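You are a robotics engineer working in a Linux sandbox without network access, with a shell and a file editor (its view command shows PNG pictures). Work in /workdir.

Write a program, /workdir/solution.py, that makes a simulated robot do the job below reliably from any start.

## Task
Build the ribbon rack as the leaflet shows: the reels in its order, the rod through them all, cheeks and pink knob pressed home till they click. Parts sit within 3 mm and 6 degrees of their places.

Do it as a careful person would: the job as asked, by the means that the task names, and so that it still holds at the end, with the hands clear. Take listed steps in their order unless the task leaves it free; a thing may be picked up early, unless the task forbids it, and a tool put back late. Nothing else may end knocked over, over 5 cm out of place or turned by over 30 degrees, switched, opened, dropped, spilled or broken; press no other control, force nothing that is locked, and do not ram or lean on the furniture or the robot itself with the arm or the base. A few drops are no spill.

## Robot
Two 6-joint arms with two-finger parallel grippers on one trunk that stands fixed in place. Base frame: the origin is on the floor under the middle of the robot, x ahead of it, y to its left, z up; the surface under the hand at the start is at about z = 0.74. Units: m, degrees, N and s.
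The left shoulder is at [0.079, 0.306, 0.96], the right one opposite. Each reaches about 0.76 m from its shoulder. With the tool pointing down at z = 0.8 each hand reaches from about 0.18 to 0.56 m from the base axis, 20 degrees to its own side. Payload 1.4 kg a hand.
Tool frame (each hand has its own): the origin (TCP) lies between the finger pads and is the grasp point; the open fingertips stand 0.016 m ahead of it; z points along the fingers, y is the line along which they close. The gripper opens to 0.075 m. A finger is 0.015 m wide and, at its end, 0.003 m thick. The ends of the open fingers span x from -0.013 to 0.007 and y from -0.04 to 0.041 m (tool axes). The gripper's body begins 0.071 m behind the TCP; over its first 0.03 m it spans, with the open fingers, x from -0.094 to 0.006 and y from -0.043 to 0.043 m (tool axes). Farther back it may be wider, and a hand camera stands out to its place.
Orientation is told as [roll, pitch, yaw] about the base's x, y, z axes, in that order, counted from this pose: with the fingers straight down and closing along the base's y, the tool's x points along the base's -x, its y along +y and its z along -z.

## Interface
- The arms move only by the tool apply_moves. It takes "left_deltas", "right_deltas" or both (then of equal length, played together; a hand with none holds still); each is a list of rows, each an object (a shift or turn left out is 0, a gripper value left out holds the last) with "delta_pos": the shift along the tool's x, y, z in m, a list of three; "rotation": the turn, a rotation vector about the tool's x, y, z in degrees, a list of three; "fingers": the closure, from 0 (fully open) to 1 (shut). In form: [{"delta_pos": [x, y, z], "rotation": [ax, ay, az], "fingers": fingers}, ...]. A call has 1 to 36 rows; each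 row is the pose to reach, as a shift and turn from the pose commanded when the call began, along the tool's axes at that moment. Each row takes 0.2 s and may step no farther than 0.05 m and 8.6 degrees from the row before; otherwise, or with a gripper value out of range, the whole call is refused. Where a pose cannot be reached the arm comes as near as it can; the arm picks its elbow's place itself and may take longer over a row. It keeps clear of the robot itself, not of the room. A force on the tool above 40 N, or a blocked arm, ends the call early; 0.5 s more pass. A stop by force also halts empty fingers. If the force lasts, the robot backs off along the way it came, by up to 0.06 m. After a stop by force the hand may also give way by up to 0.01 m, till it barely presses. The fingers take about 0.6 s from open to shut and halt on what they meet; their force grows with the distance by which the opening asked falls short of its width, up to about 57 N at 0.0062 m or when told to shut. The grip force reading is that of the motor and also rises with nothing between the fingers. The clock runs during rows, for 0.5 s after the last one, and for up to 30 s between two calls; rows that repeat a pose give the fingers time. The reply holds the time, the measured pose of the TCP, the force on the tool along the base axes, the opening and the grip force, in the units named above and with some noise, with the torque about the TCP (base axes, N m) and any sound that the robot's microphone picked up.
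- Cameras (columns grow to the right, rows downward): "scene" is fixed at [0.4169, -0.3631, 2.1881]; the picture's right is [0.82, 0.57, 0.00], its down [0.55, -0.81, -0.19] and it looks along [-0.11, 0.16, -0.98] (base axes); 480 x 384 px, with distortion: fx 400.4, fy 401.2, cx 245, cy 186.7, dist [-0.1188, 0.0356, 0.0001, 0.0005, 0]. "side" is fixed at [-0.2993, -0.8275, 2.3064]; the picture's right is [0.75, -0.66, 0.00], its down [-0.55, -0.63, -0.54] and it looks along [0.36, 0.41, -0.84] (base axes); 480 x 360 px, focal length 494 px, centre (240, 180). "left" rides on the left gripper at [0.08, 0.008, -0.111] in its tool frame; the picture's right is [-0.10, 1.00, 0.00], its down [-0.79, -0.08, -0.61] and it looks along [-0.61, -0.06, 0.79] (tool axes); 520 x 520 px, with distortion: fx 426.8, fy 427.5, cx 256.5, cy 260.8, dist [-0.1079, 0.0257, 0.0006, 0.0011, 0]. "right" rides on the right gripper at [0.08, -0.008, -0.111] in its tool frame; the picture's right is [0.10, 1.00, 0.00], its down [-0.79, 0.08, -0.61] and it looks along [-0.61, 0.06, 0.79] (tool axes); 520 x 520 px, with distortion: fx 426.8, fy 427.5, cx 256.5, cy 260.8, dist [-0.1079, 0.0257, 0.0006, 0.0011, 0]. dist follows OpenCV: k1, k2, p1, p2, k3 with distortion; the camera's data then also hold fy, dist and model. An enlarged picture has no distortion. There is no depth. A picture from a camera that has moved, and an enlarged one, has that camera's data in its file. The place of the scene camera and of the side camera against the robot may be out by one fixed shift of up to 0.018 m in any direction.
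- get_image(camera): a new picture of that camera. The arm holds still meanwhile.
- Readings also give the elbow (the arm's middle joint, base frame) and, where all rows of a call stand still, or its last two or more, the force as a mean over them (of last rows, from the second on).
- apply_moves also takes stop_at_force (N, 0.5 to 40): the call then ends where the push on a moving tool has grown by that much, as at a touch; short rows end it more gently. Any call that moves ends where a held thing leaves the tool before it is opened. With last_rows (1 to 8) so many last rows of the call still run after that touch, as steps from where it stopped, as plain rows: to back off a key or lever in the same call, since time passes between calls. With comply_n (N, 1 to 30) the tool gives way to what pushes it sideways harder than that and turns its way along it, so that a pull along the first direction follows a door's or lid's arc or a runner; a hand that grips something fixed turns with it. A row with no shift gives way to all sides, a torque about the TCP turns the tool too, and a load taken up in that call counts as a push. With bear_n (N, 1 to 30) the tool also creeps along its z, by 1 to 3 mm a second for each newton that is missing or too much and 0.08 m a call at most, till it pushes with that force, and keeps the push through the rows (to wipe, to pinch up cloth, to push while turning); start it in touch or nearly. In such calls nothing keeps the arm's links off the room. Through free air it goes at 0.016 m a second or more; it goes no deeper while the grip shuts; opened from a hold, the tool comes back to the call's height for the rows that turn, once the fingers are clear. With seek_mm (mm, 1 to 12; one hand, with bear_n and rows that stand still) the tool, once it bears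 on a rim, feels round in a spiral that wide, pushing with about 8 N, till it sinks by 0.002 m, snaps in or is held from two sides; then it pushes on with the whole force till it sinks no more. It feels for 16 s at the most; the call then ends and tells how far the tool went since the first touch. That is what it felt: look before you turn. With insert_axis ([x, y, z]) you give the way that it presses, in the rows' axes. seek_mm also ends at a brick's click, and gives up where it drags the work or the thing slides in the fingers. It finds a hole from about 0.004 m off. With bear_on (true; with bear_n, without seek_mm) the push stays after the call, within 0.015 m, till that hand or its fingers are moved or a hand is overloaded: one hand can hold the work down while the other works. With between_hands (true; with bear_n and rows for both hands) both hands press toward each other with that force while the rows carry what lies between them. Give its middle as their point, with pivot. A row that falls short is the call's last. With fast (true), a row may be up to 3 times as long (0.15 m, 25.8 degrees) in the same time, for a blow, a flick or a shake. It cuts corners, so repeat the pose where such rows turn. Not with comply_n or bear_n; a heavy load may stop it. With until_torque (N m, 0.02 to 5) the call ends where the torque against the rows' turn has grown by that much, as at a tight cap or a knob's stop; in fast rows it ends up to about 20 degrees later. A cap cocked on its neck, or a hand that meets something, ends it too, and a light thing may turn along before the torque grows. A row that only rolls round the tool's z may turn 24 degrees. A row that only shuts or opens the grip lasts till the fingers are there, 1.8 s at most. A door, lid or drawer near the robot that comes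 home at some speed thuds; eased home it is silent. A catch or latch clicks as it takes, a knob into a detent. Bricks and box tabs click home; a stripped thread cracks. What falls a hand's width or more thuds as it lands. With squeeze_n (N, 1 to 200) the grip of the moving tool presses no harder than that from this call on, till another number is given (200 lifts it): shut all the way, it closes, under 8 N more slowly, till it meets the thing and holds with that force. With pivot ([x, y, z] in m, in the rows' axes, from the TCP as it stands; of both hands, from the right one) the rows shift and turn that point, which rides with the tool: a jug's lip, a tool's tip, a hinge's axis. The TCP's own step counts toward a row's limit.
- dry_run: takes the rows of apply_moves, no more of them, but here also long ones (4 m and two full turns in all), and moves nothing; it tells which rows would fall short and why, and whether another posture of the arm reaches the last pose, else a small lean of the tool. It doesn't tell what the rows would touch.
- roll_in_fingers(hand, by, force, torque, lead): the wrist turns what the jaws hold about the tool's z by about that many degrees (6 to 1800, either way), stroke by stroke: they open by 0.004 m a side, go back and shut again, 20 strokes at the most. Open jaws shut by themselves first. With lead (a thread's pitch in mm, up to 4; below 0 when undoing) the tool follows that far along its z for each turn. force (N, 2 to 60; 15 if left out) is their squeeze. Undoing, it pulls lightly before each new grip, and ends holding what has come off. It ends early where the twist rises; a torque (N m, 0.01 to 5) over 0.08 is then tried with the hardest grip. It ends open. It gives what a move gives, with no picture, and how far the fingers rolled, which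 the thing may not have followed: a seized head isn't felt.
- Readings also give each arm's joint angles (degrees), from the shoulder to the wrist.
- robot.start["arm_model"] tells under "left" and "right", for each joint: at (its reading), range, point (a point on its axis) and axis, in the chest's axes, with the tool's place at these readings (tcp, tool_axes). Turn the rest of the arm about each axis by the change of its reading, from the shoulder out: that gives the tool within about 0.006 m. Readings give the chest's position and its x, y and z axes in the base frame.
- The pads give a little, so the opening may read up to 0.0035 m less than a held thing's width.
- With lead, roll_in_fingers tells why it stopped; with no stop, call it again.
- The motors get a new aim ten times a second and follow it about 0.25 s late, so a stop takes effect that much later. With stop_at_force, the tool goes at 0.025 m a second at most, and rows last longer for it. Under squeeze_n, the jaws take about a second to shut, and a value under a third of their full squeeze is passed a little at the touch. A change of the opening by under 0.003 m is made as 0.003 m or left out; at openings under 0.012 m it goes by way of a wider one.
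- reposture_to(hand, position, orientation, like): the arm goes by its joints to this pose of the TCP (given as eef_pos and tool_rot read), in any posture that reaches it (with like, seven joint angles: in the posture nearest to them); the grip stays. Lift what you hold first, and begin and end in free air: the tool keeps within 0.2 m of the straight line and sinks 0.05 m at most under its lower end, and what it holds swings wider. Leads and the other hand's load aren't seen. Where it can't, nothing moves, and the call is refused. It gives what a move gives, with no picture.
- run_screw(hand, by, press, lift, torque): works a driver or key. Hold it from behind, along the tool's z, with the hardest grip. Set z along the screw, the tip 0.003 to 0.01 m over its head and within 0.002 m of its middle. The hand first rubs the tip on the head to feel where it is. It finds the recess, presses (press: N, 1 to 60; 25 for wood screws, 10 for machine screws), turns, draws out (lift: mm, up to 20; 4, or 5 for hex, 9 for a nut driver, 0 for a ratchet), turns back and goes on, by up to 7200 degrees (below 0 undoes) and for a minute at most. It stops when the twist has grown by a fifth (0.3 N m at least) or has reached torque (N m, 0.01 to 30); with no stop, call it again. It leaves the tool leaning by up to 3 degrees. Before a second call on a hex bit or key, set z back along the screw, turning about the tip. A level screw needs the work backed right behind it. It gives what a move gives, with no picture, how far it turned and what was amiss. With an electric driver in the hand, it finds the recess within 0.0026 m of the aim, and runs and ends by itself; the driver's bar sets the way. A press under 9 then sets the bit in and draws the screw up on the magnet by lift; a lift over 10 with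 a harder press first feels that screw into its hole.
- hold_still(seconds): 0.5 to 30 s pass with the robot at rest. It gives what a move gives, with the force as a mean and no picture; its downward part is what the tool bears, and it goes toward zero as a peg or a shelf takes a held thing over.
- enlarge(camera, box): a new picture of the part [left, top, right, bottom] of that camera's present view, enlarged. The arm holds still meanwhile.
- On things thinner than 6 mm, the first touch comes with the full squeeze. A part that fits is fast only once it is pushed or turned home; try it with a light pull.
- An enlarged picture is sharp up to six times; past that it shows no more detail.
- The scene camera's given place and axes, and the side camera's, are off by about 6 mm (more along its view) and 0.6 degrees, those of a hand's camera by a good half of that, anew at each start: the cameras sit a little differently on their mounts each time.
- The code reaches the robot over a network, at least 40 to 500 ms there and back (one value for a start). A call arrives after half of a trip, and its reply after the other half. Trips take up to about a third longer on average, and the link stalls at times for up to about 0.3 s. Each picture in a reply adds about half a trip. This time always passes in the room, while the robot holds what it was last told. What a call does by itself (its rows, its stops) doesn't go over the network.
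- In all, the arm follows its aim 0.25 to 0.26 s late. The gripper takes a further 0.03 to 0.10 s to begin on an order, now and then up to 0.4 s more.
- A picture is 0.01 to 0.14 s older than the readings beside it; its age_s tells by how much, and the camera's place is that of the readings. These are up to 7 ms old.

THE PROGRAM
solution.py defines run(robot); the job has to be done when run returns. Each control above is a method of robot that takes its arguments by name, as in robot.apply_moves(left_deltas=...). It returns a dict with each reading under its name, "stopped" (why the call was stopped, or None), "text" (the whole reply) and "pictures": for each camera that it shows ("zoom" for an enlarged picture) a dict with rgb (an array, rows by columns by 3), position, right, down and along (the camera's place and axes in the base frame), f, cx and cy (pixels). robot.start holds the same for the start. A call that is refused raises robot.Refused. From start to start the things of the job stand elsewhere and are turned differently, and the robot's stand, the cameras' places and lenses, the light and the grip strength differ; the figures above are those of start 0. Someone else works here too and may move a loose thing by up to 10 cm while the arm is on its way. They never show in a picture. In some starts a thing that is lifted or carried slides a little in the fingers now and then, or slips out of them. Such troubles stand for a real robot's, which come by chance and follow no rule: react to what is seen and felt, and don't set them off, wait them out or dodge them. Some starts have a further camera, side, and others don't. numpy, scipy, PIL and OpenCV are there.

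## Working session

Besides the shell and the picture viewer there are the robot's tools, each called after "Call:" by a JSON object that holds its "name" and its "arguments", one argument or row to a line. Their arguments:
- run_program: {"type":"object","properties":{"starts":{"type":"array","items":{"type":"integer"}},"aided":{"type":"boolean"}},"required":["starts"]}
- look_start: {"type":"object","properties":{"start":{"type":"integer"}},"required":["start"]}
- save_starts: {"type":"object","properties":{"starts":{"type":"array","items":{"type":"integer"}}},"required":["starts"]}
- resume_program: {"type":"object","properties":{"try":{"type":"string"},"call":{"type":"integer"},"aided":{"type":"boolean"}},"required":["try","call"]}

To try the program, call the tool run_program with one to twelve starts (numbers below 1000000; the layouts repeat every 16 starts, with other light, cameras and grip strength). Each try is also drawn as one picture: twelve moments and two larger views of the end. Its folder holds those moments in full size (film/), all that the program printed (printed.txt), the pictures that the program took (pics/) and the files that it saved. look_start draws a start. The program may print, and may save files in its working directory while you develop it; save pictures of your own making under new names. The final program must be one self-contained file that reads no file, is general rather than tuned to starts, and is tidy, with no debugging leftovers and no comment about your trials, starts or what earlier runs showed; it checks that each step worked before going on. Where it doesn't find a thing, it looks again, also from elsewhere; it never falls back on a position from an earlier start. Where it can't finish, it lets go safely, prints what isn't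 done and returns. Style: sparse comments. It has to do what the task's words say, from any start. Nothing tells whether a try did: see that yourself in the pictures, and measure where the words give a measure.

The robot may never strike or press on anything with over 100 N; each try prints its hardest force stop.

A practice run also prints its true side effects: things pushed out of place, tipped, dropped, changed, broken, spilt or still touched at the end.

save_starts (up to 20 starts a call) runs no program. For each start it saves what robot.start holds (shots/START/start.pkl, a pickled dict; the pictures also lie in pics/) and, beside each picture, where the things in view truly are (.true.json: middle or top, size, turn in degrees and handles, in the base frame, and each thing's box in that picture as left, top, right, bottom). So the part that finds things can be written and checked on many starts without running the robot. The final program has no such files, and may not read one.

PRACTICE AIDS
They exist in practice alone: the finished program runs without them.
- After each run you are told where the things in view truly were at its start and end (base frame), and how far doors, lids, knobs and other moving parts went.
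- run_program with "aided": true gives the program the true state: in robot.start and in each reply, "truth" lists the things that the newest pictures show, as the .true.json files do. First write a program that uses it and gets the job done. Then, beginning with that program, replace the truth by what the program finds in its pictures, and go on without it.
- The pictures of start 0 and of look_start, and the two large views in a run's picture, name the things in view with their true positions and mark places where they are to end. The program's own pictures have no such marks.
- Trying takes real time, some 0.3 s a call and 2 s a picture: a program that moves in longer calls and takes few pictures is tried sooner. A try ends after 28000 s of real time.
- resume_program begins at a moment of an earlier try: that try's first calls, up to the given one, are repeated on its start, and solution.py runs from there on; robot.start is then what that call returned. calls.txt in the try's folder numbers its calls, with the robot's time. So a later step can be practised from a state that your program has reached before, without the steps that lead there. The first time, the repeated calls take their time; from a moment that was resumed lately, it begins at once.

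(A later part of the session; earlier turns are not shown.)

```bash
cd /workdir; wc -l dev/*.py; ls runs | tail -20
```

```text
   203 dev/arm.py
   384 dev/cell.py
    64 dev/dbg.py
    23 dev/e1.py
    30 dev/e2.py
    18 dev/e3.py
    18 dev/e4.py
    22 dev/e5.py
    38 dev/e6.py
    32 dev/e7.py
    44 dev/e8.py
   135 dev/find.py
    87 dev/fing.py
    26 dev/flex.py
    40 dev/fr.py
     8 dev/fr2.py
    27 dev/fr3.py
   137 dev/geo.py
   300 dev/job.py
    59 dev/kin.py
    39 dev/lib0.py
     7 dev/mod0.py
    37 dev/off.py
    79 dev/par.py
    27 dev/reach.py
    50 dev/rec.py
    15 dev/replay.py
   112 dev/room.py
   141 dev/see.py
    86 dev/shapes.py
     7 dev/t.py
    20 dev/t1.py
    13 dev/t10.py
     8 dev/t11.py
    13 dev/t12.py
     5 dev/t13.py
    22 dev/t14.py
     9 dev/t15.py
    21 dev/t16.py
    13 dev/t2.py
     7 dev/t20.py
    13 dev/t3.py
    15 dev/t4.py
    15 dev/t5.py
    26 dev/t6.py
     9 dev/t7.py
    26 dev/t8.py
    16 dev/t9.py
    52 dev/tools.py
   176 dev/world.py
  2774 total
011_start3
011_start7
012_start4
013_start4
014_start13
015_start13
016_start4
017_start12
017_start14
017_start4
018_start11
018_start14
018_start4
018_start8
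019_start0
019_start11
019_start13
019_start14
019_start4
019_start8
```

```bash
cd /workdir/dev; cat arm.py
```

```text
# ---------------------------------------------------------------- moving soft arms

FRICTION = np.radians([0.62, 0.6, 0.95, 1.25, 1.3, 0.75])
FRICTION_PER_METRE = np.radians([0, 2.7, 0, 0, 0, 0])
BACKLASH = np.radians([0.2, 0.11, 0.04, 0.07, 0.12, 0.02])
SAG = np.radians([0, -0.27, -0.08, 0, 0, 0])
STIFFNESS = np.array([80.0, 80, 80, 10, 10, 10])
OPENING = 75


class Setback(Exception):
    """A step that did not work out."""


class Hand(Thing):
    """The true joint angles are q + offset. A moving joint trails its aim by sag + way * friction."""

    def __init__(self, world, side, start):
        self.chain = Chain(start['arm_model'][side], pose(start['chest position']))
        self.sign = 1 if side == 'left' else -1
        self.q = np.radians(start[side + '_joint angles'])[JOINTS]
        self.aim, self.offset, self.way = self.q, np.zeros(6), np.zeros(6)
        self.sag, self.rubbing = SAG, FRICTION
        self.held, self.shut = None, False
        super().__init__(world, side, errors=np.radians([1.3, 1.3, 1.3, 1.8, 1.8, 2.5]))
        self.read(start)
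        self.aim = self.reading
        self.mount = inv(self.chain.forward(self.reading)) @ View(start['pictures'][side]).T
        self.camera = Thing(world, side, parent=self, local=self.mount, errors=doubt((2.3, 2.3, 4), 0.22))
        self.camera.overview = View(start['pictures'][side], self.camera)

    @property
    def T(self):
        return self.chain.forward(self.q + self.offset)

    def motion(self):
        _, axes, points = self.chain.frames(self.q + self.offset)
        M = np.zeros((6, len(self.world.P)))
        M[:, self.slot] = np.vstack([np.cross(points, axes).T, axes.T])
        return M

    def shift(self, step):
        self.offset = self.offset + step

    def note(self, reading):
        self.reading = self.chain.solve(reading)
        q = self.reading - BACKLASH * np.tanh((self.aim - self.reading) / (0.3 * DEG))
        self.loosen(0.3 * DEG * np.sqrt(min(1, np.abs(q - self.q).max() / (15 * DEG))) * np.ones(6))
        self.q = q

    def read(self, reply):
        rotation = Rotation.from_euler('xyz', reply[self.name + '_tool_rot'], degrees=True).as_matrix() @ DOWNWARD
        self.note(pose(reply[self.name + '_eef_pos'], rotation))
        self.gap = reply[self.name + '_finger_gap'] / MM
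        self.solids = hand_solids(round(self.gap * 2) / 2, self.sign)

    def emptied(self):
        return bool(self.held) and self.gap < 6

    def room(self, q):
        """Degrees left to the nearest limit; the elbow is kept well bent."""
        room = np.minimum(q - self.chain.limits[:, 0], self.chain.limits[:, 1] - q) / DEG
        return np.minimum(room.min(-1), (q[..., 2] / DEG - 24) / 2)

    def strain(self, goals):
        room = self.room(self.chain.postures(goals) - self.offset)
        return np.where(room > 5, (np.maximum(18 - room, 0) / 8) ** 2, np.inf)

    def nearest(self, goals):
        low, high = self.chain.limits.T + np.radians([[2.5, 2.5, 24, 2.5, 2.5, 2.5], [-2.5] * 6])
        return np.clip(self.chain.postures(goals) - self.offset, low, high)

    def line(self, start, goal, step):
        """Joint readings that lead from the readings start to the goal in a straight line."""
        here = self.chain.forward(start + self.offset)
        gap = gap_of(here, goal)
        count = int(max(np.linalg.norm(gap[:3]) / (step * MM), np.linalg.norm(gap[3:]) / (min(6, 0.6 * step) * DEG))) + 1
        path = self.nearest(np.array([here @ nudge(gap * k / count) for k in range(1, count + 1)]))
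        return list(path + start + self.offset - self.chain.postures(here))

    def friction(self, q):
        return self.rubbing + FRICTION_PER_METRE * self.chain.reach(q)

    def aims(self, path):
        """Aims that lead each joint along a path by as much as its friction holds it back."""
        way = np.clip((self.aim - self.q - self.sag) / self.friction(self.q), -1, 1)
        stuck, aims = self.q, []
        for q, following in zip(path, list(path[1:]) + [path[-1]]):
            moving = np.abs(following - stuck) > 0.12 * DEG
            way, stuck = np.where(moving, np.sign(following - stuck), way), np.where(moving, q, stuck)
            aims.append(q + self.sag + way * self.friction(q))
        self.way = way
        return aims

    def learn(self, pace):
        """Corrects sag and friction by where the joints have come to rest, unless something held them up."""
        error = self.aim - self.q - self.sag - self.way * self.friction(self.q)
        say('     lag', self.name, error / DEG * 10, pace / DEG * self.way)  #dbg
        if np.abs(error).max() < 1.2 * DEG:
            error = 0.12 * error * ((0.08 * DEG < pace) & (pace < 1.5 * DEG))
            self.sag, self.rubbing = self.sag + error, self.rubbing + error * self.way

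    def give(self, force):
        """How far the aim must lie beyond the joints for the tool to push with this force."""
        return force @ self.chain.jacobian(self.q + self.offset) / STIFFNESS

    def rows(self, aims):
        origin = self.chain.forward(self.aim)
        gaps = [gap_of(origin, self.chain.forward(aim)) for aim in aims]
        return [{'delta_pos': gap[:3].tolist(), 'rotation': np.degrees(gap[3:]).tolist()} for gap in gaps]

    def stride(self, a, b):
        gap = gap_of(self.chain.forward(a), self.chain.forward(b))
        return max(np.linalg.norm(gap[:3]) / 0.045, np.linalg.norm(gap[3:]) / (7.8 * DEG))


class Rig:
    def __init__(self, robot):
        self.robot, self.world = robot, World()
        self.left, self.right = self.hands = [Hand(self.world, side, robot.start) for side in ('left', 'right')]
        self.fixed = []
        for name in ('scene', 'side'):
            if name in robot.start['pictures']:
                camera = Thing(self.world, name, local=View(robot.start['pictures'][name]).T, errors=doubt(11, 0.5))
                camera.overview = View(robot.start['pictures'][name], camera)
                self.fixed.append(camera)
        self.clicks = 0

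    def picture(self, camera, region=None):
        if region is None:
            view = View(self.robot.get_image(camera=camera.name)['pictures'][camera.name], camera)
        else:
            view = View(self.robot.enlarge(camera=camera.name, box=[int(b) for b in region])['pictures']['zoom'], camera)
        if camera.parent:
            camera.parent.note(view.T @ inv(camera.parent.mount))
        return view

    def play(self, plans, rest=3, gap=None):
        """Plays lists of joint aims, one for each hand; gap is the opening to ask of their fingers."""
        count = max(len(aims) for aims in plans.values())
        plans = {hand: [hand.aim] + list(aims) + [aims[-1]] * (count - len(aims) + rest) for hand, aims in plans.items()}
        rows = {hand: [] for hand in plans}
        for k in range(count + rest):
            parts = int(max(hand.stride(*aims[k:k + 2]) for hand, aims in plans.items())) + 1
            for hand, aims in plans.items():
                rows[hand] += list(np.linspace(aims[k], aims[k + 1], parts + 1)[1:])
        fingers = {} if gap is None else {'fingers': float(np.clip(1 - gap / OPENING, 0, 1))}
        for first in range(0, max(map(len, rows.values())), 36):
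            deltas = {}
            for hand, aims in rows.items():
                aims = np.clip(aims[first:first + 36], *(hand.chain.limits + [0.5 * DEG, -0.5 * DEG]).T)
                deltas[hand.name + '_deltas'] = [dict(row, **fingers) for row in hand.rows(aims)]
                hand.aim = aims[-1]
            reply = self.robot.apply_moves(**deltas)
            self.clicks += any(line.startswith('heard') and ('snap' in line or 'click' in line)
                               for line in reply['text'].splitlines())
            for hand in self.hands:
                hand.read(reply)
            if reply['stopped'] or 'out of reach' in reply['text']:
                for hand in plans:
                    self.reset(hand, reply)
                raise Setback(reply['stopped'] or 'a pose was out of reach')
            for hand in self.hands:
                if hand.emptied():
                    raise Setback(f'the {hand.held.name} has left the fingers')

    def reset(self, hand, reply):
        """After a stop the robot's aim is unknown; this sets it to where the hand is."""
        hand.aim = hand.reading
        try:
            hand.read(self.robot.reposture_to(hand=hand.name, position=list(reply[hand.name + '_eef_pos']),
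                                              orientation=list(reply[hand.name + '_tool_rot']),
                                              like=list(reply[hand.name + '_joint angles'])))
        except self.robot.Refused:
            pass

    def follow(self, paths, rest=3, gap=None):
        """Takes hands along joint paths through free air."""
        tails = {hand: ([hand.q] + path)[-4:] for hand, path in paths.items()}
        self.play({hand: hand.aims(path) for hand, path in paths.items()}, rest, gap)
        for hand, tail in tails.items():
            if rest >= 3:
                hand.learn(np.abs(tail[-1] - tail[0]) / (len(tail) - 1))

    def move(self, hand, goal, step, **options):
        self.follow({hand: hand.line(hand.q, goal, step)}, **options)

    def feed(self, hand, stages, step, **options):
        """Leads a hand through stages of (pose, force to push with), in touch with the work."""
        path, forces = [hand.q], [np.zeros(3)]
        for goal, force in stages:
            leg = hand.line(path[-1], goal, step)
            path += leg
            forces += list(np.linspace(forces[-1], force, len(leg) + 1)[1:])
        self.play({hand: hand.aims(path[1:]) + hand.give(np.array(forces[1:]))}, **options)

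    def relax(self, *hands):
        self.play({hand: np.linspace(hand.aim, hand.q + hand.sag, 4)[1:] for hand in hands}, rest=0)

    def set_gap(self, hand, gap):
        self.play({hand: [hand.aim]}, rest=2, gap=gap)
```

```bash
cd /workdir/dev; cat job.py
```

```text
# ---------------------------------------------------------------- the job

DIVIDERS = [entry for k in (-1.5, -0.5, 0.5, 1.5) for entry in
            fan((0, k * PITCH, 29), (0, 180), 3, {11: abs(k) - 0.5}, range(-20, 50, 5))]
SETBACKS = 20
SETBACKS = 5  #dbg


def tilted(point, about_x, about_y=0):
    return at(*point) @ spin(X, about_x) @ spin(Y, about_y) @ inv(at(*point))


class Load:
    """A held part on its way to its seat. Offsets are poses counted from the seat."""

    def __init__(self, base, hand, turn):
        self.base, self.hand, self.part, self.turn = base, hand, hand.held, turn

    def tool(self, offset):
        return self.base.T @ self.part.seat @ offset @ self.turn @ inv(self.part.local)

    def error(self, offset=pose()):
        """In mm and degrees."""
        return gap_of(self.part.seat @ offset, self.part.on(self.base) @ inv(self.turn)) / doubt(1, 1)


class Job(Cell):
    def stations(self):
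        """Free places to which the base can be drawn, its own first."""
        relief = self.relief(self.base, *self.base.children())
        free = relief.within & (relief.widen(9) < self.table.T[2, 3] + 2 * MM)
        foot = wire(self.base.solids[:1], 10)
        here = self.base.T
        goals = [flat(here[0, 3] + dx * MM, here[1, 3] + dy * MM, yaw * DEG, here[2, 3])
                 for dx in range(-175, 76, 25) for dy in range(-75, 76, 25) for yaw in range(-6, 19, 6)]
        return [here] + [goal for goal in goals if all(
            free[relief.index(apply(here @ nudge(gap_of(here, goal) * share), foot))].all() for share in (1, 0.75, 0.5))]

    def place_base(self):
        """Draws the base to where the hands reach all that is still to be fitted, unless it is there."""
        todo = [part for part in self.cheeks + self.reels[::4] + [self.rod, self.knob] if not part.fitted]
        picks = {(part, hand): np.minimum(self.holds(hand, part, part.T, [LIFT], self.relief(part))[0], 6) + part.kind.costs
                 for part in todo for hand in self.hands_for(part)}

        def cost(station):
            total = 0 if station is stations[0] else 4 + miss(station, self.base.T) / 50
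            for part in todo:
                total += min((self.seat_costs(hand, part, station) + picks[part, hand]).min() for hand in self.hands_for(part))
            return total

        stations = self.stations()
        costs = [cost(station) for station in stations]
        goal = stations[int(np.argmin(costs))]
        say('station', len(stations), round(costs[0], 1), round(min(costs), 1), self.base.T[:2, 3] * 1000, round(yaw_of(self.base.T) / DEG), goal[:2, 3] * 1000, round(yaw_of(goal) / DEG))  #dbg
        if goal is not stations[0]:
            self.draw_base(goal)

    def draw_base(self, goal):
        shift, relief = inv(self.base.T) @ goal, self.relief()
        handles = Kind(DIVIDERS + [(cheek.seat @ hold, width, 3 + cost) for cheek in self.cheeks if cheek.fitted
                                   for hold, width, cost in fan((0, 0, 6), (0, 180), 9.8, {0: 0}, range(-20, 50, 5))])
        costs = {hand: handles.costs + rate(hand, self.base.T @ handles.grips, opened(handles.widths), [LIFT], relief)
                 + rate(hand, goal @ handles.grips, None, [LIFT]) for hand in self.hands}
        hand = min(costs, key=lambda hand: costs[hand].min())
        k = costs[hand].argmin()
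        say('handle', hand.name, costs[hand][k], tool_words(self.base.T @ handles.grips[k]))  #dbg
        if np.isinf(costs[hand][k]):
            return
        self.grasp(hand, self.base, handles.grips[k], handles.widths[k])
        hold, start = hand.on(self.base), self.base.T
        self.feed(hand, [(start @ shift @ hold, 0 * Z)], 8)
        moved = hand.T @ inv(hold)
        self.base.local = flat(moved[0, 3], moved[1, 3], yaw_of(moved))
        self.base.loosen(upright(4, 3))
        self.release(hand)
        self.look(hand, self.base)
        say('drawn', mmdeg(gap_of(start @ shift, self.base.T)))  #dbg

    def bring(self, part, offset):
        """Fetches a part and holds it at an offset from its seat."""
        hand = self.fetch(part)

        def plan():
            ways = [LIFT + self.base.T[:3, :3] @ part.entry]
            cost, turn = self.turned(hand, self.base.T @ part.seat, ways, part.kind.flips, self.relief())
            if np.isinf(cost):
                part.well_held = False
                raise Setback(f'the {part.name} cannot be set in its place in this grip')
            return Load(self.base, hand, turn)

        self.travel(hand, plan().tool(offset))
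        self.look(hand, self.base)
        return plan()

    def lead(self, load, stages, step):
        """Leads a load through stages of (offset, push along the base's axes)."""
        self.feed(load.hand, [(load.tool(offset), self.base.T[:3, :3] @ push) for offset, push in stages], step)

    def touched(self, hand, load=True):
        """Looks again after the held part has met the base."""
        self.base.loosen(upright(3, 1.5))
        hand.loosen(np.full(6, 0.2 * DEG))
        self.look(hand, self.base, load)

    def leave(self, load):
        """Lets go of a part in its seat and sees that it is there."""
        part = load.part
        self.release(load.hand, self.base, part.seat @ load.turn)
        self.look(load.hand, part)
        error = load.error()
        say('  left', error)  #dbg
        if np.linalg.norm(error[:3]) > 3.5 or np.hypot(error[3], error[5]) > 6:
            raise Setback(f'the {part.name} does not sit in its place')

    def press(self, pushes):
        """Pushes with growing force, given for each hand as a direction, till something clicks."""
        clicks, aims = self.clicks, {hand: hand.aim for hand in pushes}
        for force, rock in ((10, 0), (14, 2), (14, -2), (19, 0), (24, 2), (24, -2)):
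            plans = {}
            for hand, direction in pushes.items():
                give = hand.give(force * direction)
                give *= min(1, 9 * DEG / np.abs(give).max())
                rocked = hand.nearest(hand.T @ spin(Y, rock)) - hand.nearest(hand.T)
                plans[hand] = np.linspace(hand.aim, aims[hand] + give + rocked, 5)[1:]
            self.play(plans)
            say('  press', force, *[(hand.aim - hand.q) / DEG for hand in pushes])  #dbg
            if self.clicks > clicks:
                break
        self.relax(*pushes)

    def fit_cheek(self, cheek):
        out = np.sign(cheek.seat[1, 3])

        def corner(x, y, z, tilt=1):
            """The tenon goes in by one corner, is led against two walls of the slot and then set upright."""
            return at(x, out * y, 12 + z) @ tilted((13, -out * 4.9, -43), out * 5 * tilt, 5 * tilt)

        load = self.bring(cheek, corner(-3.5, 5, 40))
        hand, watcher = load.hand, self.other(load.hand)
        yaws = yaw_of(self.base.T) / DEG - watcher.sign * np.array([75, 60, 45])
        self.track(self.behold(watcher, cheek.T[:3, 3] - 0.04 * Z, yaws, (40, 30, 50), 430, alone=False), self.base)
        clicks = self.clicks
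        for _ in range(6):
            self.move(hand, load.tool(corner(-3.5, 4, 14)), 6)
            self.look(hand, self.base)
            view = self.zoom(watcher.camera, cheek.T[:3, 3] - 0.025 * Z, 70)
            self.track(view, self.base)
            self.refit(view, cheek, [STEADY, SLID, SLID], 0.9)
            say('  hover', load.error(corner(-3.5, 4, 14)))  #dbg
            self.lead(load, [(corner(-3.5, 2.5, 4), (0, 0, 0)), (corner(-3.5, 2.5, -4), (0, 0, 0)),
                             (corner(-3.5, -1.5, -4.5), (0, -2 * out, -1)), (corner(1.5, -1, -4.5), (2, -out, -1)),
                             (corner(0.5, -0.5, -7, 0), (1, 0, -2)), (pose(), (0, 0, -3))], 1.5)
            self.touched(hand)
            say('  fed', load.error())  #dbg
            if self.clicks == clicks and load.error()[2] < 6:
                self.press({hand: -Z})
            if self.clicks > clicks:
                return self.leave(load)
            self.relax(hand)
            self.move(hand, raised(hand.T, 26 - load.error()[2]), 4)
        cheek.well_held = False
        raise Setback(f'the {cheek.name} does not click into its slot')

    def fit_reel(self, reel):
        """A reel goes down along its cheek, or aslant: one rim enters, is led to its wall, and the other follows."""
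        def rim(side, y, z):
            return at(0, y, z) @ tilted((0, side * 15, -26), -side * 6)

        def along_cheek(side):
            return [(at(0, 3 * side, 24), (0, side, 0)), (at(0, 3 * side, 11), (0, side, 0))]

        free = (0, 0, 0)
        if reel is self.reels[0]:
            above, hover, ways = at(0, -9, 62), at(0, -6, 30), [along_cheek(1)]
        elif reel is self.reels[-1]:
            above, hover = rim(1, -2, 72), rim(1, -2, 60)
            ways = [[(rim(1, -2, 41), free), (rim(1, 3.5, 41), (0, 1, 0)), (at(0, 1.3, 31), free)], along_cheek(-1)]
        else:
            above, hover = rim(-1, -7, 62), rim(-1, -2, 30)
            ways = [[(rim(-1, 3.5, 24), free), (rim(-1, 3.5, 9), free), (rim(-1, -2, 9), (0, -2, 0))]]
        ways[-1] += [(at(z=5), free), (at(z=-1.5), (0, 0, -1))]
        load = self.bring(reel, above)
        hand = load.hand
        for _ in range(5):
            self.move(hand, load.tool(above), 6, rest=0)
            self.move(hand, load.tool(hover), 5)
            self.look(hand, self.base)
            say('  hover', load.error(hover))  #dbg
            if load.error(hover)[2] < 8:
                for stages in ways:
                    self.lead(load, stages, 2)
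                    say('  led', load.error())  #dbg
                    if load.error(stages[-1][0])[2] > 9:
                        break
            self.touched(hand)
            say('  fed', load.error())  #dbg
            if load.error()[2] < 6:
                return self.leave(load)
            self.relax(hand)
            self.move(hand, raised(hand.T, max(5, -load.error(above)[2])), 6)
        reel.well_held = False
        raise Setback(f'the {reel.name} does not enter its bay')

    def fit_rod(self, rod):
        if self.in_lane(apply(self.knob.T, self.knob.points)) and not any(hand.held for hand in self.hands):
            self.take(self.knob, direct=False)
        load = self.bring(rod, at(0, 232, 12))
        hand, out, misses = load.hand, 222, 0
        while out > 0:
            if out > 200:
                self.aim_at(load, at(0, 219, 0), (0, -216.5, 0))
            shift = [(0, -0.5), (0, 1.5), (0, -2.5), (2, -0.5), (-2, -0.5)][misses % 5]
            goal = next(stop for stop in (180, 145, 110, 75, 45, 12, -3) if stop < out - 10 or stop < 0)
            before = self.base.T  #dbg
            self.move(hand, load.tool(at(shift[0], goal, shift[1])), 4)
            self.base.loosen(doubt((0, 5, 0), 0))
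            self.touched(hand, load=False)
            out = load.error()[1]
            say('  fed', goal, load.error(), 'base', mmdeg(gap_of(before, self.base.T))[[0, 1, 5]])  #dbg
            if out > goal + 11:
                misses += 1
                if misses > 9:
                    raise Setback('the rod does not go through')
                out += 14
                self.move(hand, load.tool(at(0, out, -0.5)), 4)
            elif goal < 0:
                break
        rod.seat = at(0, 104.5 + max(out, 0), AXIS_Z)
        self.leave(load)

    def aim_at(self, load, offset, point):
        """Holds a load at an offset, till one of its points is well on the line of the rod."""
        for _ in range(4):
            self.move(load.hand, load.tool(offset), 5)
            self.look(load.hand, self.base)
            error = load.error(offset)
            error = error[:3] + np.cross(error[3:] * DEG, point)
            say('  aim', error, load.error(offset))  #dbg
            if np.hypot(error[0], error[2]) < 2:
                break
            self.move(load.hand, load.tool(pose(0.008 * unit(load.part.entry) + 0.005 * Z) @ offset), 6, rest=0)

    def fit_knob(self, knob):
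        load = self.bring(knob, at(0, -42, 8))
        costs, spins = self.holds(self.left, self.rod, self.rod.T, [LIFT], self.relief(self.rod))
        k = (costs + ROD.costs + ROD.seating).argmin()
        self.grasp(self.left, self.rod, ROD.holds[spins[k], k], ROD.widths[k], alone=False)
        self.base.loosen(upright(2, 1))
        clicks, along = self.clicks, self.base.T[:3, 1]
        for _ in range(5):
            self.aim_at(load, at(y=-26), (0, 12, 0))
            self.lead(load, [(at(y=1), (0, 1, 0))], 2.5)
            self.touched(self.right)
            say('  fed', load.error())  #dbg
            if self.clicks == clicks and load.error()[1] > -11:
                self.press({self.left: -along, self.right: along})
                self.touched(self.right)
                say('  pressed', load.error())  #dbg
            if self.clicks > clicks:
                self.release(self.left)
                return self.leave(load)
        raise Setback('the knob does not click on')

    def recover(self):
        """Frees the hands, gets them out of the way and finds out where everything is."""
        for hand in self.hands:
            if hand.emptied():
                hand.held.lost = True
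                self.release(hand, self.table, hand.held.on(self.table))
            elif hand.shut and not hand.held:
                self.release(hand)
        for hand in self.hands:
            if hand.held:
                self.relax(hand)
                self.withdraw(hand)
        self.survey()
        if not any(hand.held for hand in self.hands):
            self.place_base()

    def build(self):
        steps = {CHEEK: self.fit_cheek, REEL: self.fit_reel, ROD: self.fit_rod, KNOB: self.fit_knob}
        while self.setbacks < SETBACKS:
            try:
                self.recover()
                for part in self.parts:
                    if not part.fitted:
                        steps[part.kind](part)
                        part.fitted = True
                self.park(*self.hands)
                return
            except Setback as setback:
                print(f'Setback: {setback}')
                say('SETBACK', setback)  #dbg
                self.setbacks += 1


def run(robot):
    Job(robot).build()
```

```bash
cd /workdir/dev; cat cell.py
```

```text
# ---------------------------------------------------------------- the work place

LIFT = 0.07 * Z
CARRY = 0.085
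STEADY, SLID = doubt((0.5, 0.15, 0.5), (0.2, 0.6, 0.2)), doubt((6, 0.5, 6), (1, 12, 1))


def raised(T, mm):
    return at(z=mm) @ T


def poised(tool, mm):
    """A tool pose drawn back upward, in the plane of the fingers."""
    return pose(unit(Z - tool[:3, 1] * tool[2, 1]) * mm * MM) @ tool


def miss(goal, T):
    return np.linalg.norm(goal[:3, 3] - T[:3, 3]) / MM


class Part(Thing):
    """seat is the part's place on the base, and entry the way from there to where it is set on, in mm."""

    def __init__(self, name, solids, parent, local, errors, kind, seat, entry=(0, 0, 0)):
        super().__init__(parent.world, name, solids, parent, local, errors)
        self.kind, self.seat, self.entry = kind, seat, np.array(entry) * MM
        self.points, self.skin = wire(solids, 8), skin(solids, self.world.random)
        self.fitted = self.lost = self.well_held = False


class Cell(Rig):
    def __init__(self, robot):
        super().__init__(robot)
        world, away = self.world, flat(5, 0, 0)
        self.table = world.table
        self.base = Thing(world, 'base', base_solids(), self.table, away)
        frame = Thing(world, 'frame board', frame_board_solids(), self.table, away)
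        reels = Thing(world, 'reel board', reel_board_solids(), self.table, away)
        self.stands = [self.base, frame, reels]
        self.cheeks = [Part(name + ' cheek', cheek_solids(), frame, at(60, side * 50, 53.3), doubt(0.5, 1), CHEEK,
                            at(0, side * SLOT_Y, AXIS_Z)) for name, side in (('right', -1), ('left', 1))]
        self.reels = [Part(colour + ' reel', reel_solids(colour), reels, at(*CRADLES[colour], 35), round_part(0.6, 1), REEL,
                           at(0, (2 - k) * PITCH, 47.8)) for k, colour in enumerate(ORDER)]
        self.rod = Part('rod', rod_solids(), frame, at(-90, 106.5, 34), round_part((0.7, 2, 0.5), 0.3), ROD,
                        at(0, 104.5, AXIS_Z), (0, 228, 0))
        self.knob = Part('knob', knob_solids(), frame, at(-12, -60, 24), round_part(1, 1), KNOB,
                         at(0, -107, AXIS_Z), (0, -35, 0))
        self.parts = self.cheeks + self.reels + [self.rod, self.knob]
        self.outline = np.zeros((0, 2))
        self.setbacks = 0

    def other(self, hand):
        return self.right if hand is self.left else self.left

    # Going about

    def relief(self, *without):
        things = [t for t in self.stands + [p for p in self.parts if not p.lost] if t.parent not in self.hands]
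        return Relief(self.table.T[2, 3], [t for t in things if t not in without], self.outline)

    def aloft(self, hand, tool):
        """The tool pose raised till the hand and its load pass over everything."""
        points = hand_points(float(OPENING))
        if hand.held:
            points = np.vstack([points, apply(hand.held.local, hand.held.points)])
        return pose(Z * max(0, self.table.T[2, 3] + CARRY - apply(tool, points)[:, 2].min())) @ tool

    def journey(self, hand, goal):
        """A joint path up, across at a safe height, and down to the goal."""
        path = hand.line(hand.q, self.aloft(hand, hand.T), 16)
        end = hand.nearest(self.aloft(hand, goal))
        count = int(max(np.abs(end - path[-1]).max() / (6 * DEG), miss(goal, hand.T) / 30)) + 1
        for q in np.linspace(path[-1], end, count + 1)[1:]:
            path.append(hand.nearest(self.aloft(hand, hand.chain.forward(q + hand.offset))))
        return path + hand.line(path[-1], goal, 12)

    def park(self, *hands):
        goals = {hand: pose((0.25, hand.sign * 0.55, 0.95)) @ grip(hand.sign * 30) for hand in hands}
        paths = {hand: self.journey(hand, goal) for hand, goal in goals.items() if miss(goal, hand.T) > 40}
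        if paths:
            self.follow(paths, rest=2)

    def travel(self, hand, goal, alone=True, **options):
        if alone:
            self.park(self.other(hand))
        self.follow({hand: self.journey(hand, goal)}, **options)

    def behold(self, hand, point, yaws, leans, reach, alone=True):
        """Takes a hand to where its camera has a point in the free part of its picture, reach mm off."""
        back = pose(-hand.mount[:3, 3] - reach * MM * unit([-0.36, 0, 1]))
        tools = np.array([pose(point) @ grip(yaw, lean) @ back for lean in leans for yaw in yaws])
        self.travel(hand, tools[hand.strain(tools).argmin()], alone)
        return self.picture(hand.camera)

    # Looking

    def zoom(self, camera, centre, radius):
        view, seen = camera.overview, apply(inv(camera.T), centre)
        half = min(radius * MM * view.f[0] / abs(seen[2]), view.height / 2 - 1) * np.array([view.width / view.height, 1])
        middle = np.clip(view.project(seen), half, np.array([view.width, view.height]) - half)
        return self.picture(camera, np.r_[middle - half, middle + half])

    def track(self, view, thing):
        """Tracks a thing together with what it lies on and what lies on that. Returns its support."""
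        stand = thing.parent if thing.parent in self.stands else thing
        self.world.track(view, [stand] + [part for part in stand.children() if not part.lost])
        return thing.support or 0

    def refit(self, view, thing, doubts, enough):
        """Tracks a thing under growing doubts till its support is enough. A later fit must be clearly better."""
        start = kept = self.world.state()
        best = -1
        for errors in doubts:
            self.world.restore(start)
            thing.loosen(errors, in_parent=thing.parent in self.hands)
            if self.track(view, thing) > best + 0.06:
                best, kept = thing.support or 0, self.world.state()
            if best > enough:
                break
        self.world.restore(kept)
        return best > FOUND

    def check(self, view, thing):
        wide = upright(12, 4) if thing in self.stands else 4 * thing.kind.slack
        if not self.refit(view, thing, [np.zeros(6), wide], 0.55):
            thing.lost = True
            raise Setback(f'the {thing.name} is not where it was')

    def check_load(self, view, hand):
        if not self.refit(view, hand.held, [STEADY, SLID, SLID], 0.9):
            hand.held.well_held = False
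            raise Setback(f'the {hand.held.name} does not sit in the fingers')

    def look(self, hand, thing, load=True):
        """Checks and corrects a thing, and what the hand holds, with the hand's camera."""
        view = self.picture(hand.camera)
        self.check(view, thing)
        if hand.held and load:
            self.check_load(view, hand)
        return view

    def pin(self, thing, camera, local, errors):
        """Sets a thing on the table where a camera saw it, so that it shares that camera's error."""
        thing.put(self.table, local, upright(300, 30))
        G = thing.motion_on(camera)[[0, 1, 5]] / errors[[0, 1, 5], None]
        self.world.update(G.T @ G, np.zeros(G.shape[1]))

    def from_above(self, point, reach):
        """A picture of a point by the camera of a free hand on that side."""
        hand = min(self.hands, key=lambda hand: bool(hand.held) - hand.sign * point[1])
        heading = np.degrees(np.arctan2(*(point - hand.chain.pillar)[1::-1]))
        return self.behold(hand, point, heading + np.array([0, 40, -40]), (0, -10, 15, 30, 45), reach)

    def outlooks(self):
        for camera in self.fixed:
            yield self.picture(camera)
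        for y in (0, 0.3, -0.3):
            yield self.from_above(np.array([0.47, y, TABLE_Z]), 420)

    def locate(self, stand):
        for view in self.outlooks():
            place, score = likely_place(view, stand, np.arange(-60, 61, 6))
            say('candidate', stand.name, round(score * 100), place[:2, 3] * 1000, round(yaw_of(place) / DEG))  #dbg
            if score > 0.5:
                self.pin(stand, view.camera, place, upright(5, 3))
                self.track(view, stand)
                if self.track(self.zoom(view.camera, stand.T[:3, 3], 190), stand) > FOUND:
                    self.outline = np.vstack([self.outline, apply(stand.T, stand.solids[0].points)[:, :2]])
                    return
        raise Setback(f'the {stand.name} is nowhere to be seen')

    def seek(self, part):
        """Finds a lost part by its colours from afar, then makes sure of it with a hand's camera."""
        relief = self.relief()
        tiles = sorted((flat(x, y, 0, TABLE_Z) for x in (0.36, 0.6) for y in np.arange(-0.6, 0.61, 0.24)), key=lambda T: miss(T, part.T))
        last = part.parent, part.local
        for camera in self.fixed + [None]:
            for tile in [part.T] + tiles:
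                view = self.zoom(camera, tile[:3, 3], 190) if camera else self.from_above(tile[:3, 3], 400)
                clues = [Clues(view, part, relief)]
                place, score = resting_pose(part, clues, relief, clues[0].spots(4000))
                known = clues[0].score((last[0].T @ last[1])[None])[0]
                say('seek', part.name, tile[:2, 3] * 1000, round(100 * score), round(100 * known), place[:3, 3] * 1000, place[:3, 1] * 10);show_clues(clues, place)  #dbg
                if score < 0.15:
                    continue
                middle = apply(place, part.skin[0].mean(0))
                view = self.from_above(middle, 340 if part is self.rod else 260)
                self.track(view, min(self.stands, key=lambda stand: miss(place, stand.T)))
                clues.append(Clues(view, part, relief))
                place, score = resting_pose(part, clues, relief, middle + self.world.random.normal(size=(4000, 3)) * 0.01)
                say('  close', round(100 * score), place[:3, 3] * 1000, place[:3, 1] * 10);show_clues(clues, place)  #dbg
                part.lost = part.fitted = False
                for parent, local in (last, (self.table, inv(self.table.T) @ place)):
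                    part.put(parent, local, 3 * part.kind.slack)
                    if self.track(view, part) > 0.6 and clues[1].score(part.T[None])[0] > 0.6 * score:
                        say('  found', parent.name, part.T[:3, 3] * 1000, part.T[:3, 1] * 10)  #dbg
                        return
                part.lost = True
                self.park(*self.hands)
        raise Setback(f'the {part.name} is nowhere to be seen')

    def survey(self):
        self.park(*self.hands)
        for stand in self.stands:
            self.locate(stand)
        for hand in self.hands:
            if not hand.held:
                self.world.track(self.picture(hand.camera), [hand])
        for part in self.parts:
            if part.lost and part.parent not in self.hands:
                self.seek(part)

    # Choosing grips

    def holds(self, hand, part, place, ways, relief=None):
        """For each of the part's grips: the cost of holding it so at a place, and the best spin for that."""
        cost = rate(hand, place @ part.kind.holds, opened(part.kind.widths), ways, relief)
        return cost.min(0), cost.argmin(0)

    def seat_costs(self, hand, part, base, relief=None):
        ways = [LIFT + base[:3, :3] @ part.entry]
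        return part.kind.seating + np.min([self.holds(hand, part, base @ part.seat @ flip, ways, relief)[0] + extra
                                           for flip, extra in part.kind.flips], 0)

    def turned(self, hand, place, ways, flips, relief):
        """The cost of setting the held part at a place, and the turn that leaves it the same there and suits the hand."""
        part = hand.held
        turns = np.array([flip @ turn for flip, _ in flips for turn in part.kind.spins])
        cost = rate(hand, place @ turns @ inv(part.local), opened(np.full(len(turns), round(hand.gap))), ways, relief)
        cost += np.repeat([extra for _, extra in flips], len(part.kind.spins))
        return cost.min(), turns[cost.argmin()]

    def in_lane(self, points):
        """Whether points lie where the rod and the knob are led in."""
        x, y, _ = apply(inv(self.base.T), points).T / MM
        return ((np.abs(x) < 40) & (y > -190)).any()

    def spots(self, part, relief):
        """Some poses in which the part could be laid on a free, flat top."""
        random, spots = np.random.default_rng(self.setbacks), []
        high, low = relief.widen(12), -relief.widen(12, -relief.top)
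        level = relief.within & (high - low < 1 * MM) & (high < self.table.T[2, 3] + 0.012)
        for x, y in random.uniform(self.outline.min(0), self.outline.max(0), (20000, 2)):
            rest, yaw = part.kind.rests[random.integers(len(part.kind.rests))], random.uniform(-np.pi, np.pi)
            index = relief.index(np.array([x, y]))
            if level[index] and len(spots) < 500:
                spot = flat(x, y, yaw, relief.top[index]) @ rest
                points = apply(spot, part.points)
                if level[relief.index(points)].all() and not (part is self.knob and self.in_lane(points)):
                    spots.append(spot)
        return spots

    def onward(self, part, spot, there, relief=None):
        """Each hand's grip costs at a spot, and the least cost of going on from there to the seat."""
        middle = {hand: self.holds(hand, part, spot, [LIFT], relief)[0] + part.kind.costs for hand in self.hands}
        return middle, min(min((middle[hand] + there[hand]).min(), 30 + middle[hand].min()) for hand in there)

    def route(self, part, direct=True):
        """The hand, hold and width with which to take a part, and whether that grip can seat it."""
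        kind, relief = part.kind, self.relief(part)
        here = {hand: self.holds(hand, part, part.T, [LIFT], relief) for hand in self.hands}
        there = {hand: self.seat_costs(hand, part, self.base.T, relief) + kind.costs for hand in self.hands_for(part)}

        def best(onward):
            costs = {hand: here[hand][0] + cost for hand, cost in onward.items()}
            hand = min(costs, key=lambda hand: costs[hand].min())
            k = costs[hand].argmin()
            return costs[hand][k], hand, kind.holds[here[hand][1][k], k], kind.widths[k]

        def by_way_of(spot, relief=None):
            middle, rest = self.onward(part, spot, there, relief)
            cost, *choice = best(middle)
            return cost + rest + 4 + miss(spot, part.T) / 300, *choice, False

        options = [(*best(there), True)] if direct else []
        if not direct or options[0][0] > 12:
            spots = sorted(self.spots(part, relief), key=lambda spot: by_way_of(spot)[0])
            options += [by_way_of(spot, relief) for spot in spots[:25]]
        cost, *choice = min(options, key=lambda option: option[0])
        say('route', part.name, round(options[0][0], 1), round(cost, 1), choice[0].name, tool_words(part.T @ choice[1]), choice[2], choice[3])  #dbg
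        if np.isinf(cost):
            raise Setback(f'no hand can take the {part.name}')
        return choice

    def hands_for(self, part):
        return {self.rod: [self.left], self.knob: [self.right]}.get(part, self.hands)

    # Taking and laying

    def grasp(self, hand, thing, hold, width, alone=True):
        self.travel(hand, poised(thing.T @ hold, 65), alone, gap=opened(width))
        self.look(hand, thing)
        self.move(hand, poised(thing.T @ hold, 32), 10)
        self.look(hand, thing)
        for _ in range(3):
            self.move(hand, thing.T @ hold, 6)
            if miss(thing.T @ hold, hand.T) < 3:
                break
        hand.shut = True
        self.set_gap(hand, 0)
        say('grasped', thing.name, hand.gap, mmdeg(gap_of(thing.T @ hold, hand.T)))  #dbg
        if abs(hand.gap - width + 1) > 3.5:
            thing.lost = True
            raise Setback(f'the fingers missed the {thing.name}')

    def withdraw(self, hand):
        """Lifts the held part clear, after drawing it out of the rack if it sticks in it."""
        part = hand.held
        if part.entry.any():
            offset = part.on(self.base)[:3, 3] - part.seat[:3, 3]
            share = offset @ part.entry / (part.entry @ part.entry)
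            if -0.2 < share < 1 and abs(offset[0]) < 0.012 and part.on(self.base)[1, 1] > 0.95:
                self.move(hand, pose(part.T[:3, :3] @ part.entry * (1 - share)) @ hand.T, 5)
        self.move(hand, raised(hand.T, 18), 5, rest=0)

    def take(self, part, direct=True):
        hand, hold, width, part.well_held = self.route(part, direct)
        self.grasp(hand, part, hold, width)
        if part.parent is not self.table:
            part.parent.loosen(upright(1.5, 0.7))
        local = part.on(hand)
        local[1, 3] = inv(hold)[1, 3]
        part.put(hand, local, np.zeros(6))
        part.loosen(doubt((1, 0.4, 1), 1), in_parent=True)
        hand.held, part.fitted = part, False
        self.withdraw(hand)

    def release(self, hand, parent=None, local=None):
        part, hand.held = hand.held, None
        if part:
            part.put(parent, local, part.kind.slack)
        self.relax(hand)
        self.set_gap(hand, opened(hand.gap - 4))
        hand.shut = False
        hand.loosen(np.full(6, 0.2 * DEG))
        self.move(hand, poised(hand.T, 40), 8)

    def lay(self, hand):
        """Lays the held part down so that it can be taken on to its seat."""
        part, relief = hand.held, self.relief()
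        there = {hand: self.seat_costs(hand, part, self.base.T, relief) + part.kind.costs for hand in self.hands_for(part)}

        def by_way_of(spot, relief=None):
            cost, turn = self.turned(hand, spot, [LIFT], part.kind.flips[:1], relief)
            if np.isfinite(cost):
                cost += min(self.onward(part, spot, there, relief)[1], 60) + miss(spot, part.T) / 300
            return cost, spot @ turn

        spots = sorted(self.spots(part, relief), key=lambda spot: by_way_of(spot)[0])
        cost, spot = min((by_way_of(spot, relief) for spot in spots[:40]), key=lambda option: option[0])
        say('lay', part.name, round(cost, 1), spot[:3, 3] * 1000, spot[:3, 1] * 10, tool_words(spot @ inv(part.local)))  #dbg
        if np.isinf(cost):
            raise Setback(f'there is no place to lay the {part.name}')
        below = min(self.stands, key=lambda stand: miss(spot, stand.T))
        spot = inv(below.T) @ spot

        def tool(height):
            return raised(below.T @ spot @ inv(part.local), height)

        self.travel(hand, tool(25))
        view = self.picture(hand.camera)
        self.track(view, below)
        self.refit(view, part, [STEADY, SLID, SLID], 0.9)
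        self.move(hand, tool(6), 6, rest=0)
        self.feed(hand, [(tool(-4), 0 * Z)], 2)
        laid = part.on(self.table)
        laid[2, 3] = (inv(self.table.T) @ below.T @ spot)[2, 3]
        self.release(hand, self.table, laid)
        part.loosen(part.kind.slack * 2)
        self.look(hand, part)
        say('laid', part.name, mmdeg(gap_of(below.T @ spot, part.T)))  #dbg

    def fetch(self, part):
        """Gets a part into a hand, in a grip that can seat it."""
        for _ in range(5):
            for hand in self.hands:
                if hand.held is part and part.well_held:
                    return hand
                if hand.held:
                    self.lay(hand)
            self.take(part)
        raise Setback(f'no grip on the {part.name} suits its place')
```

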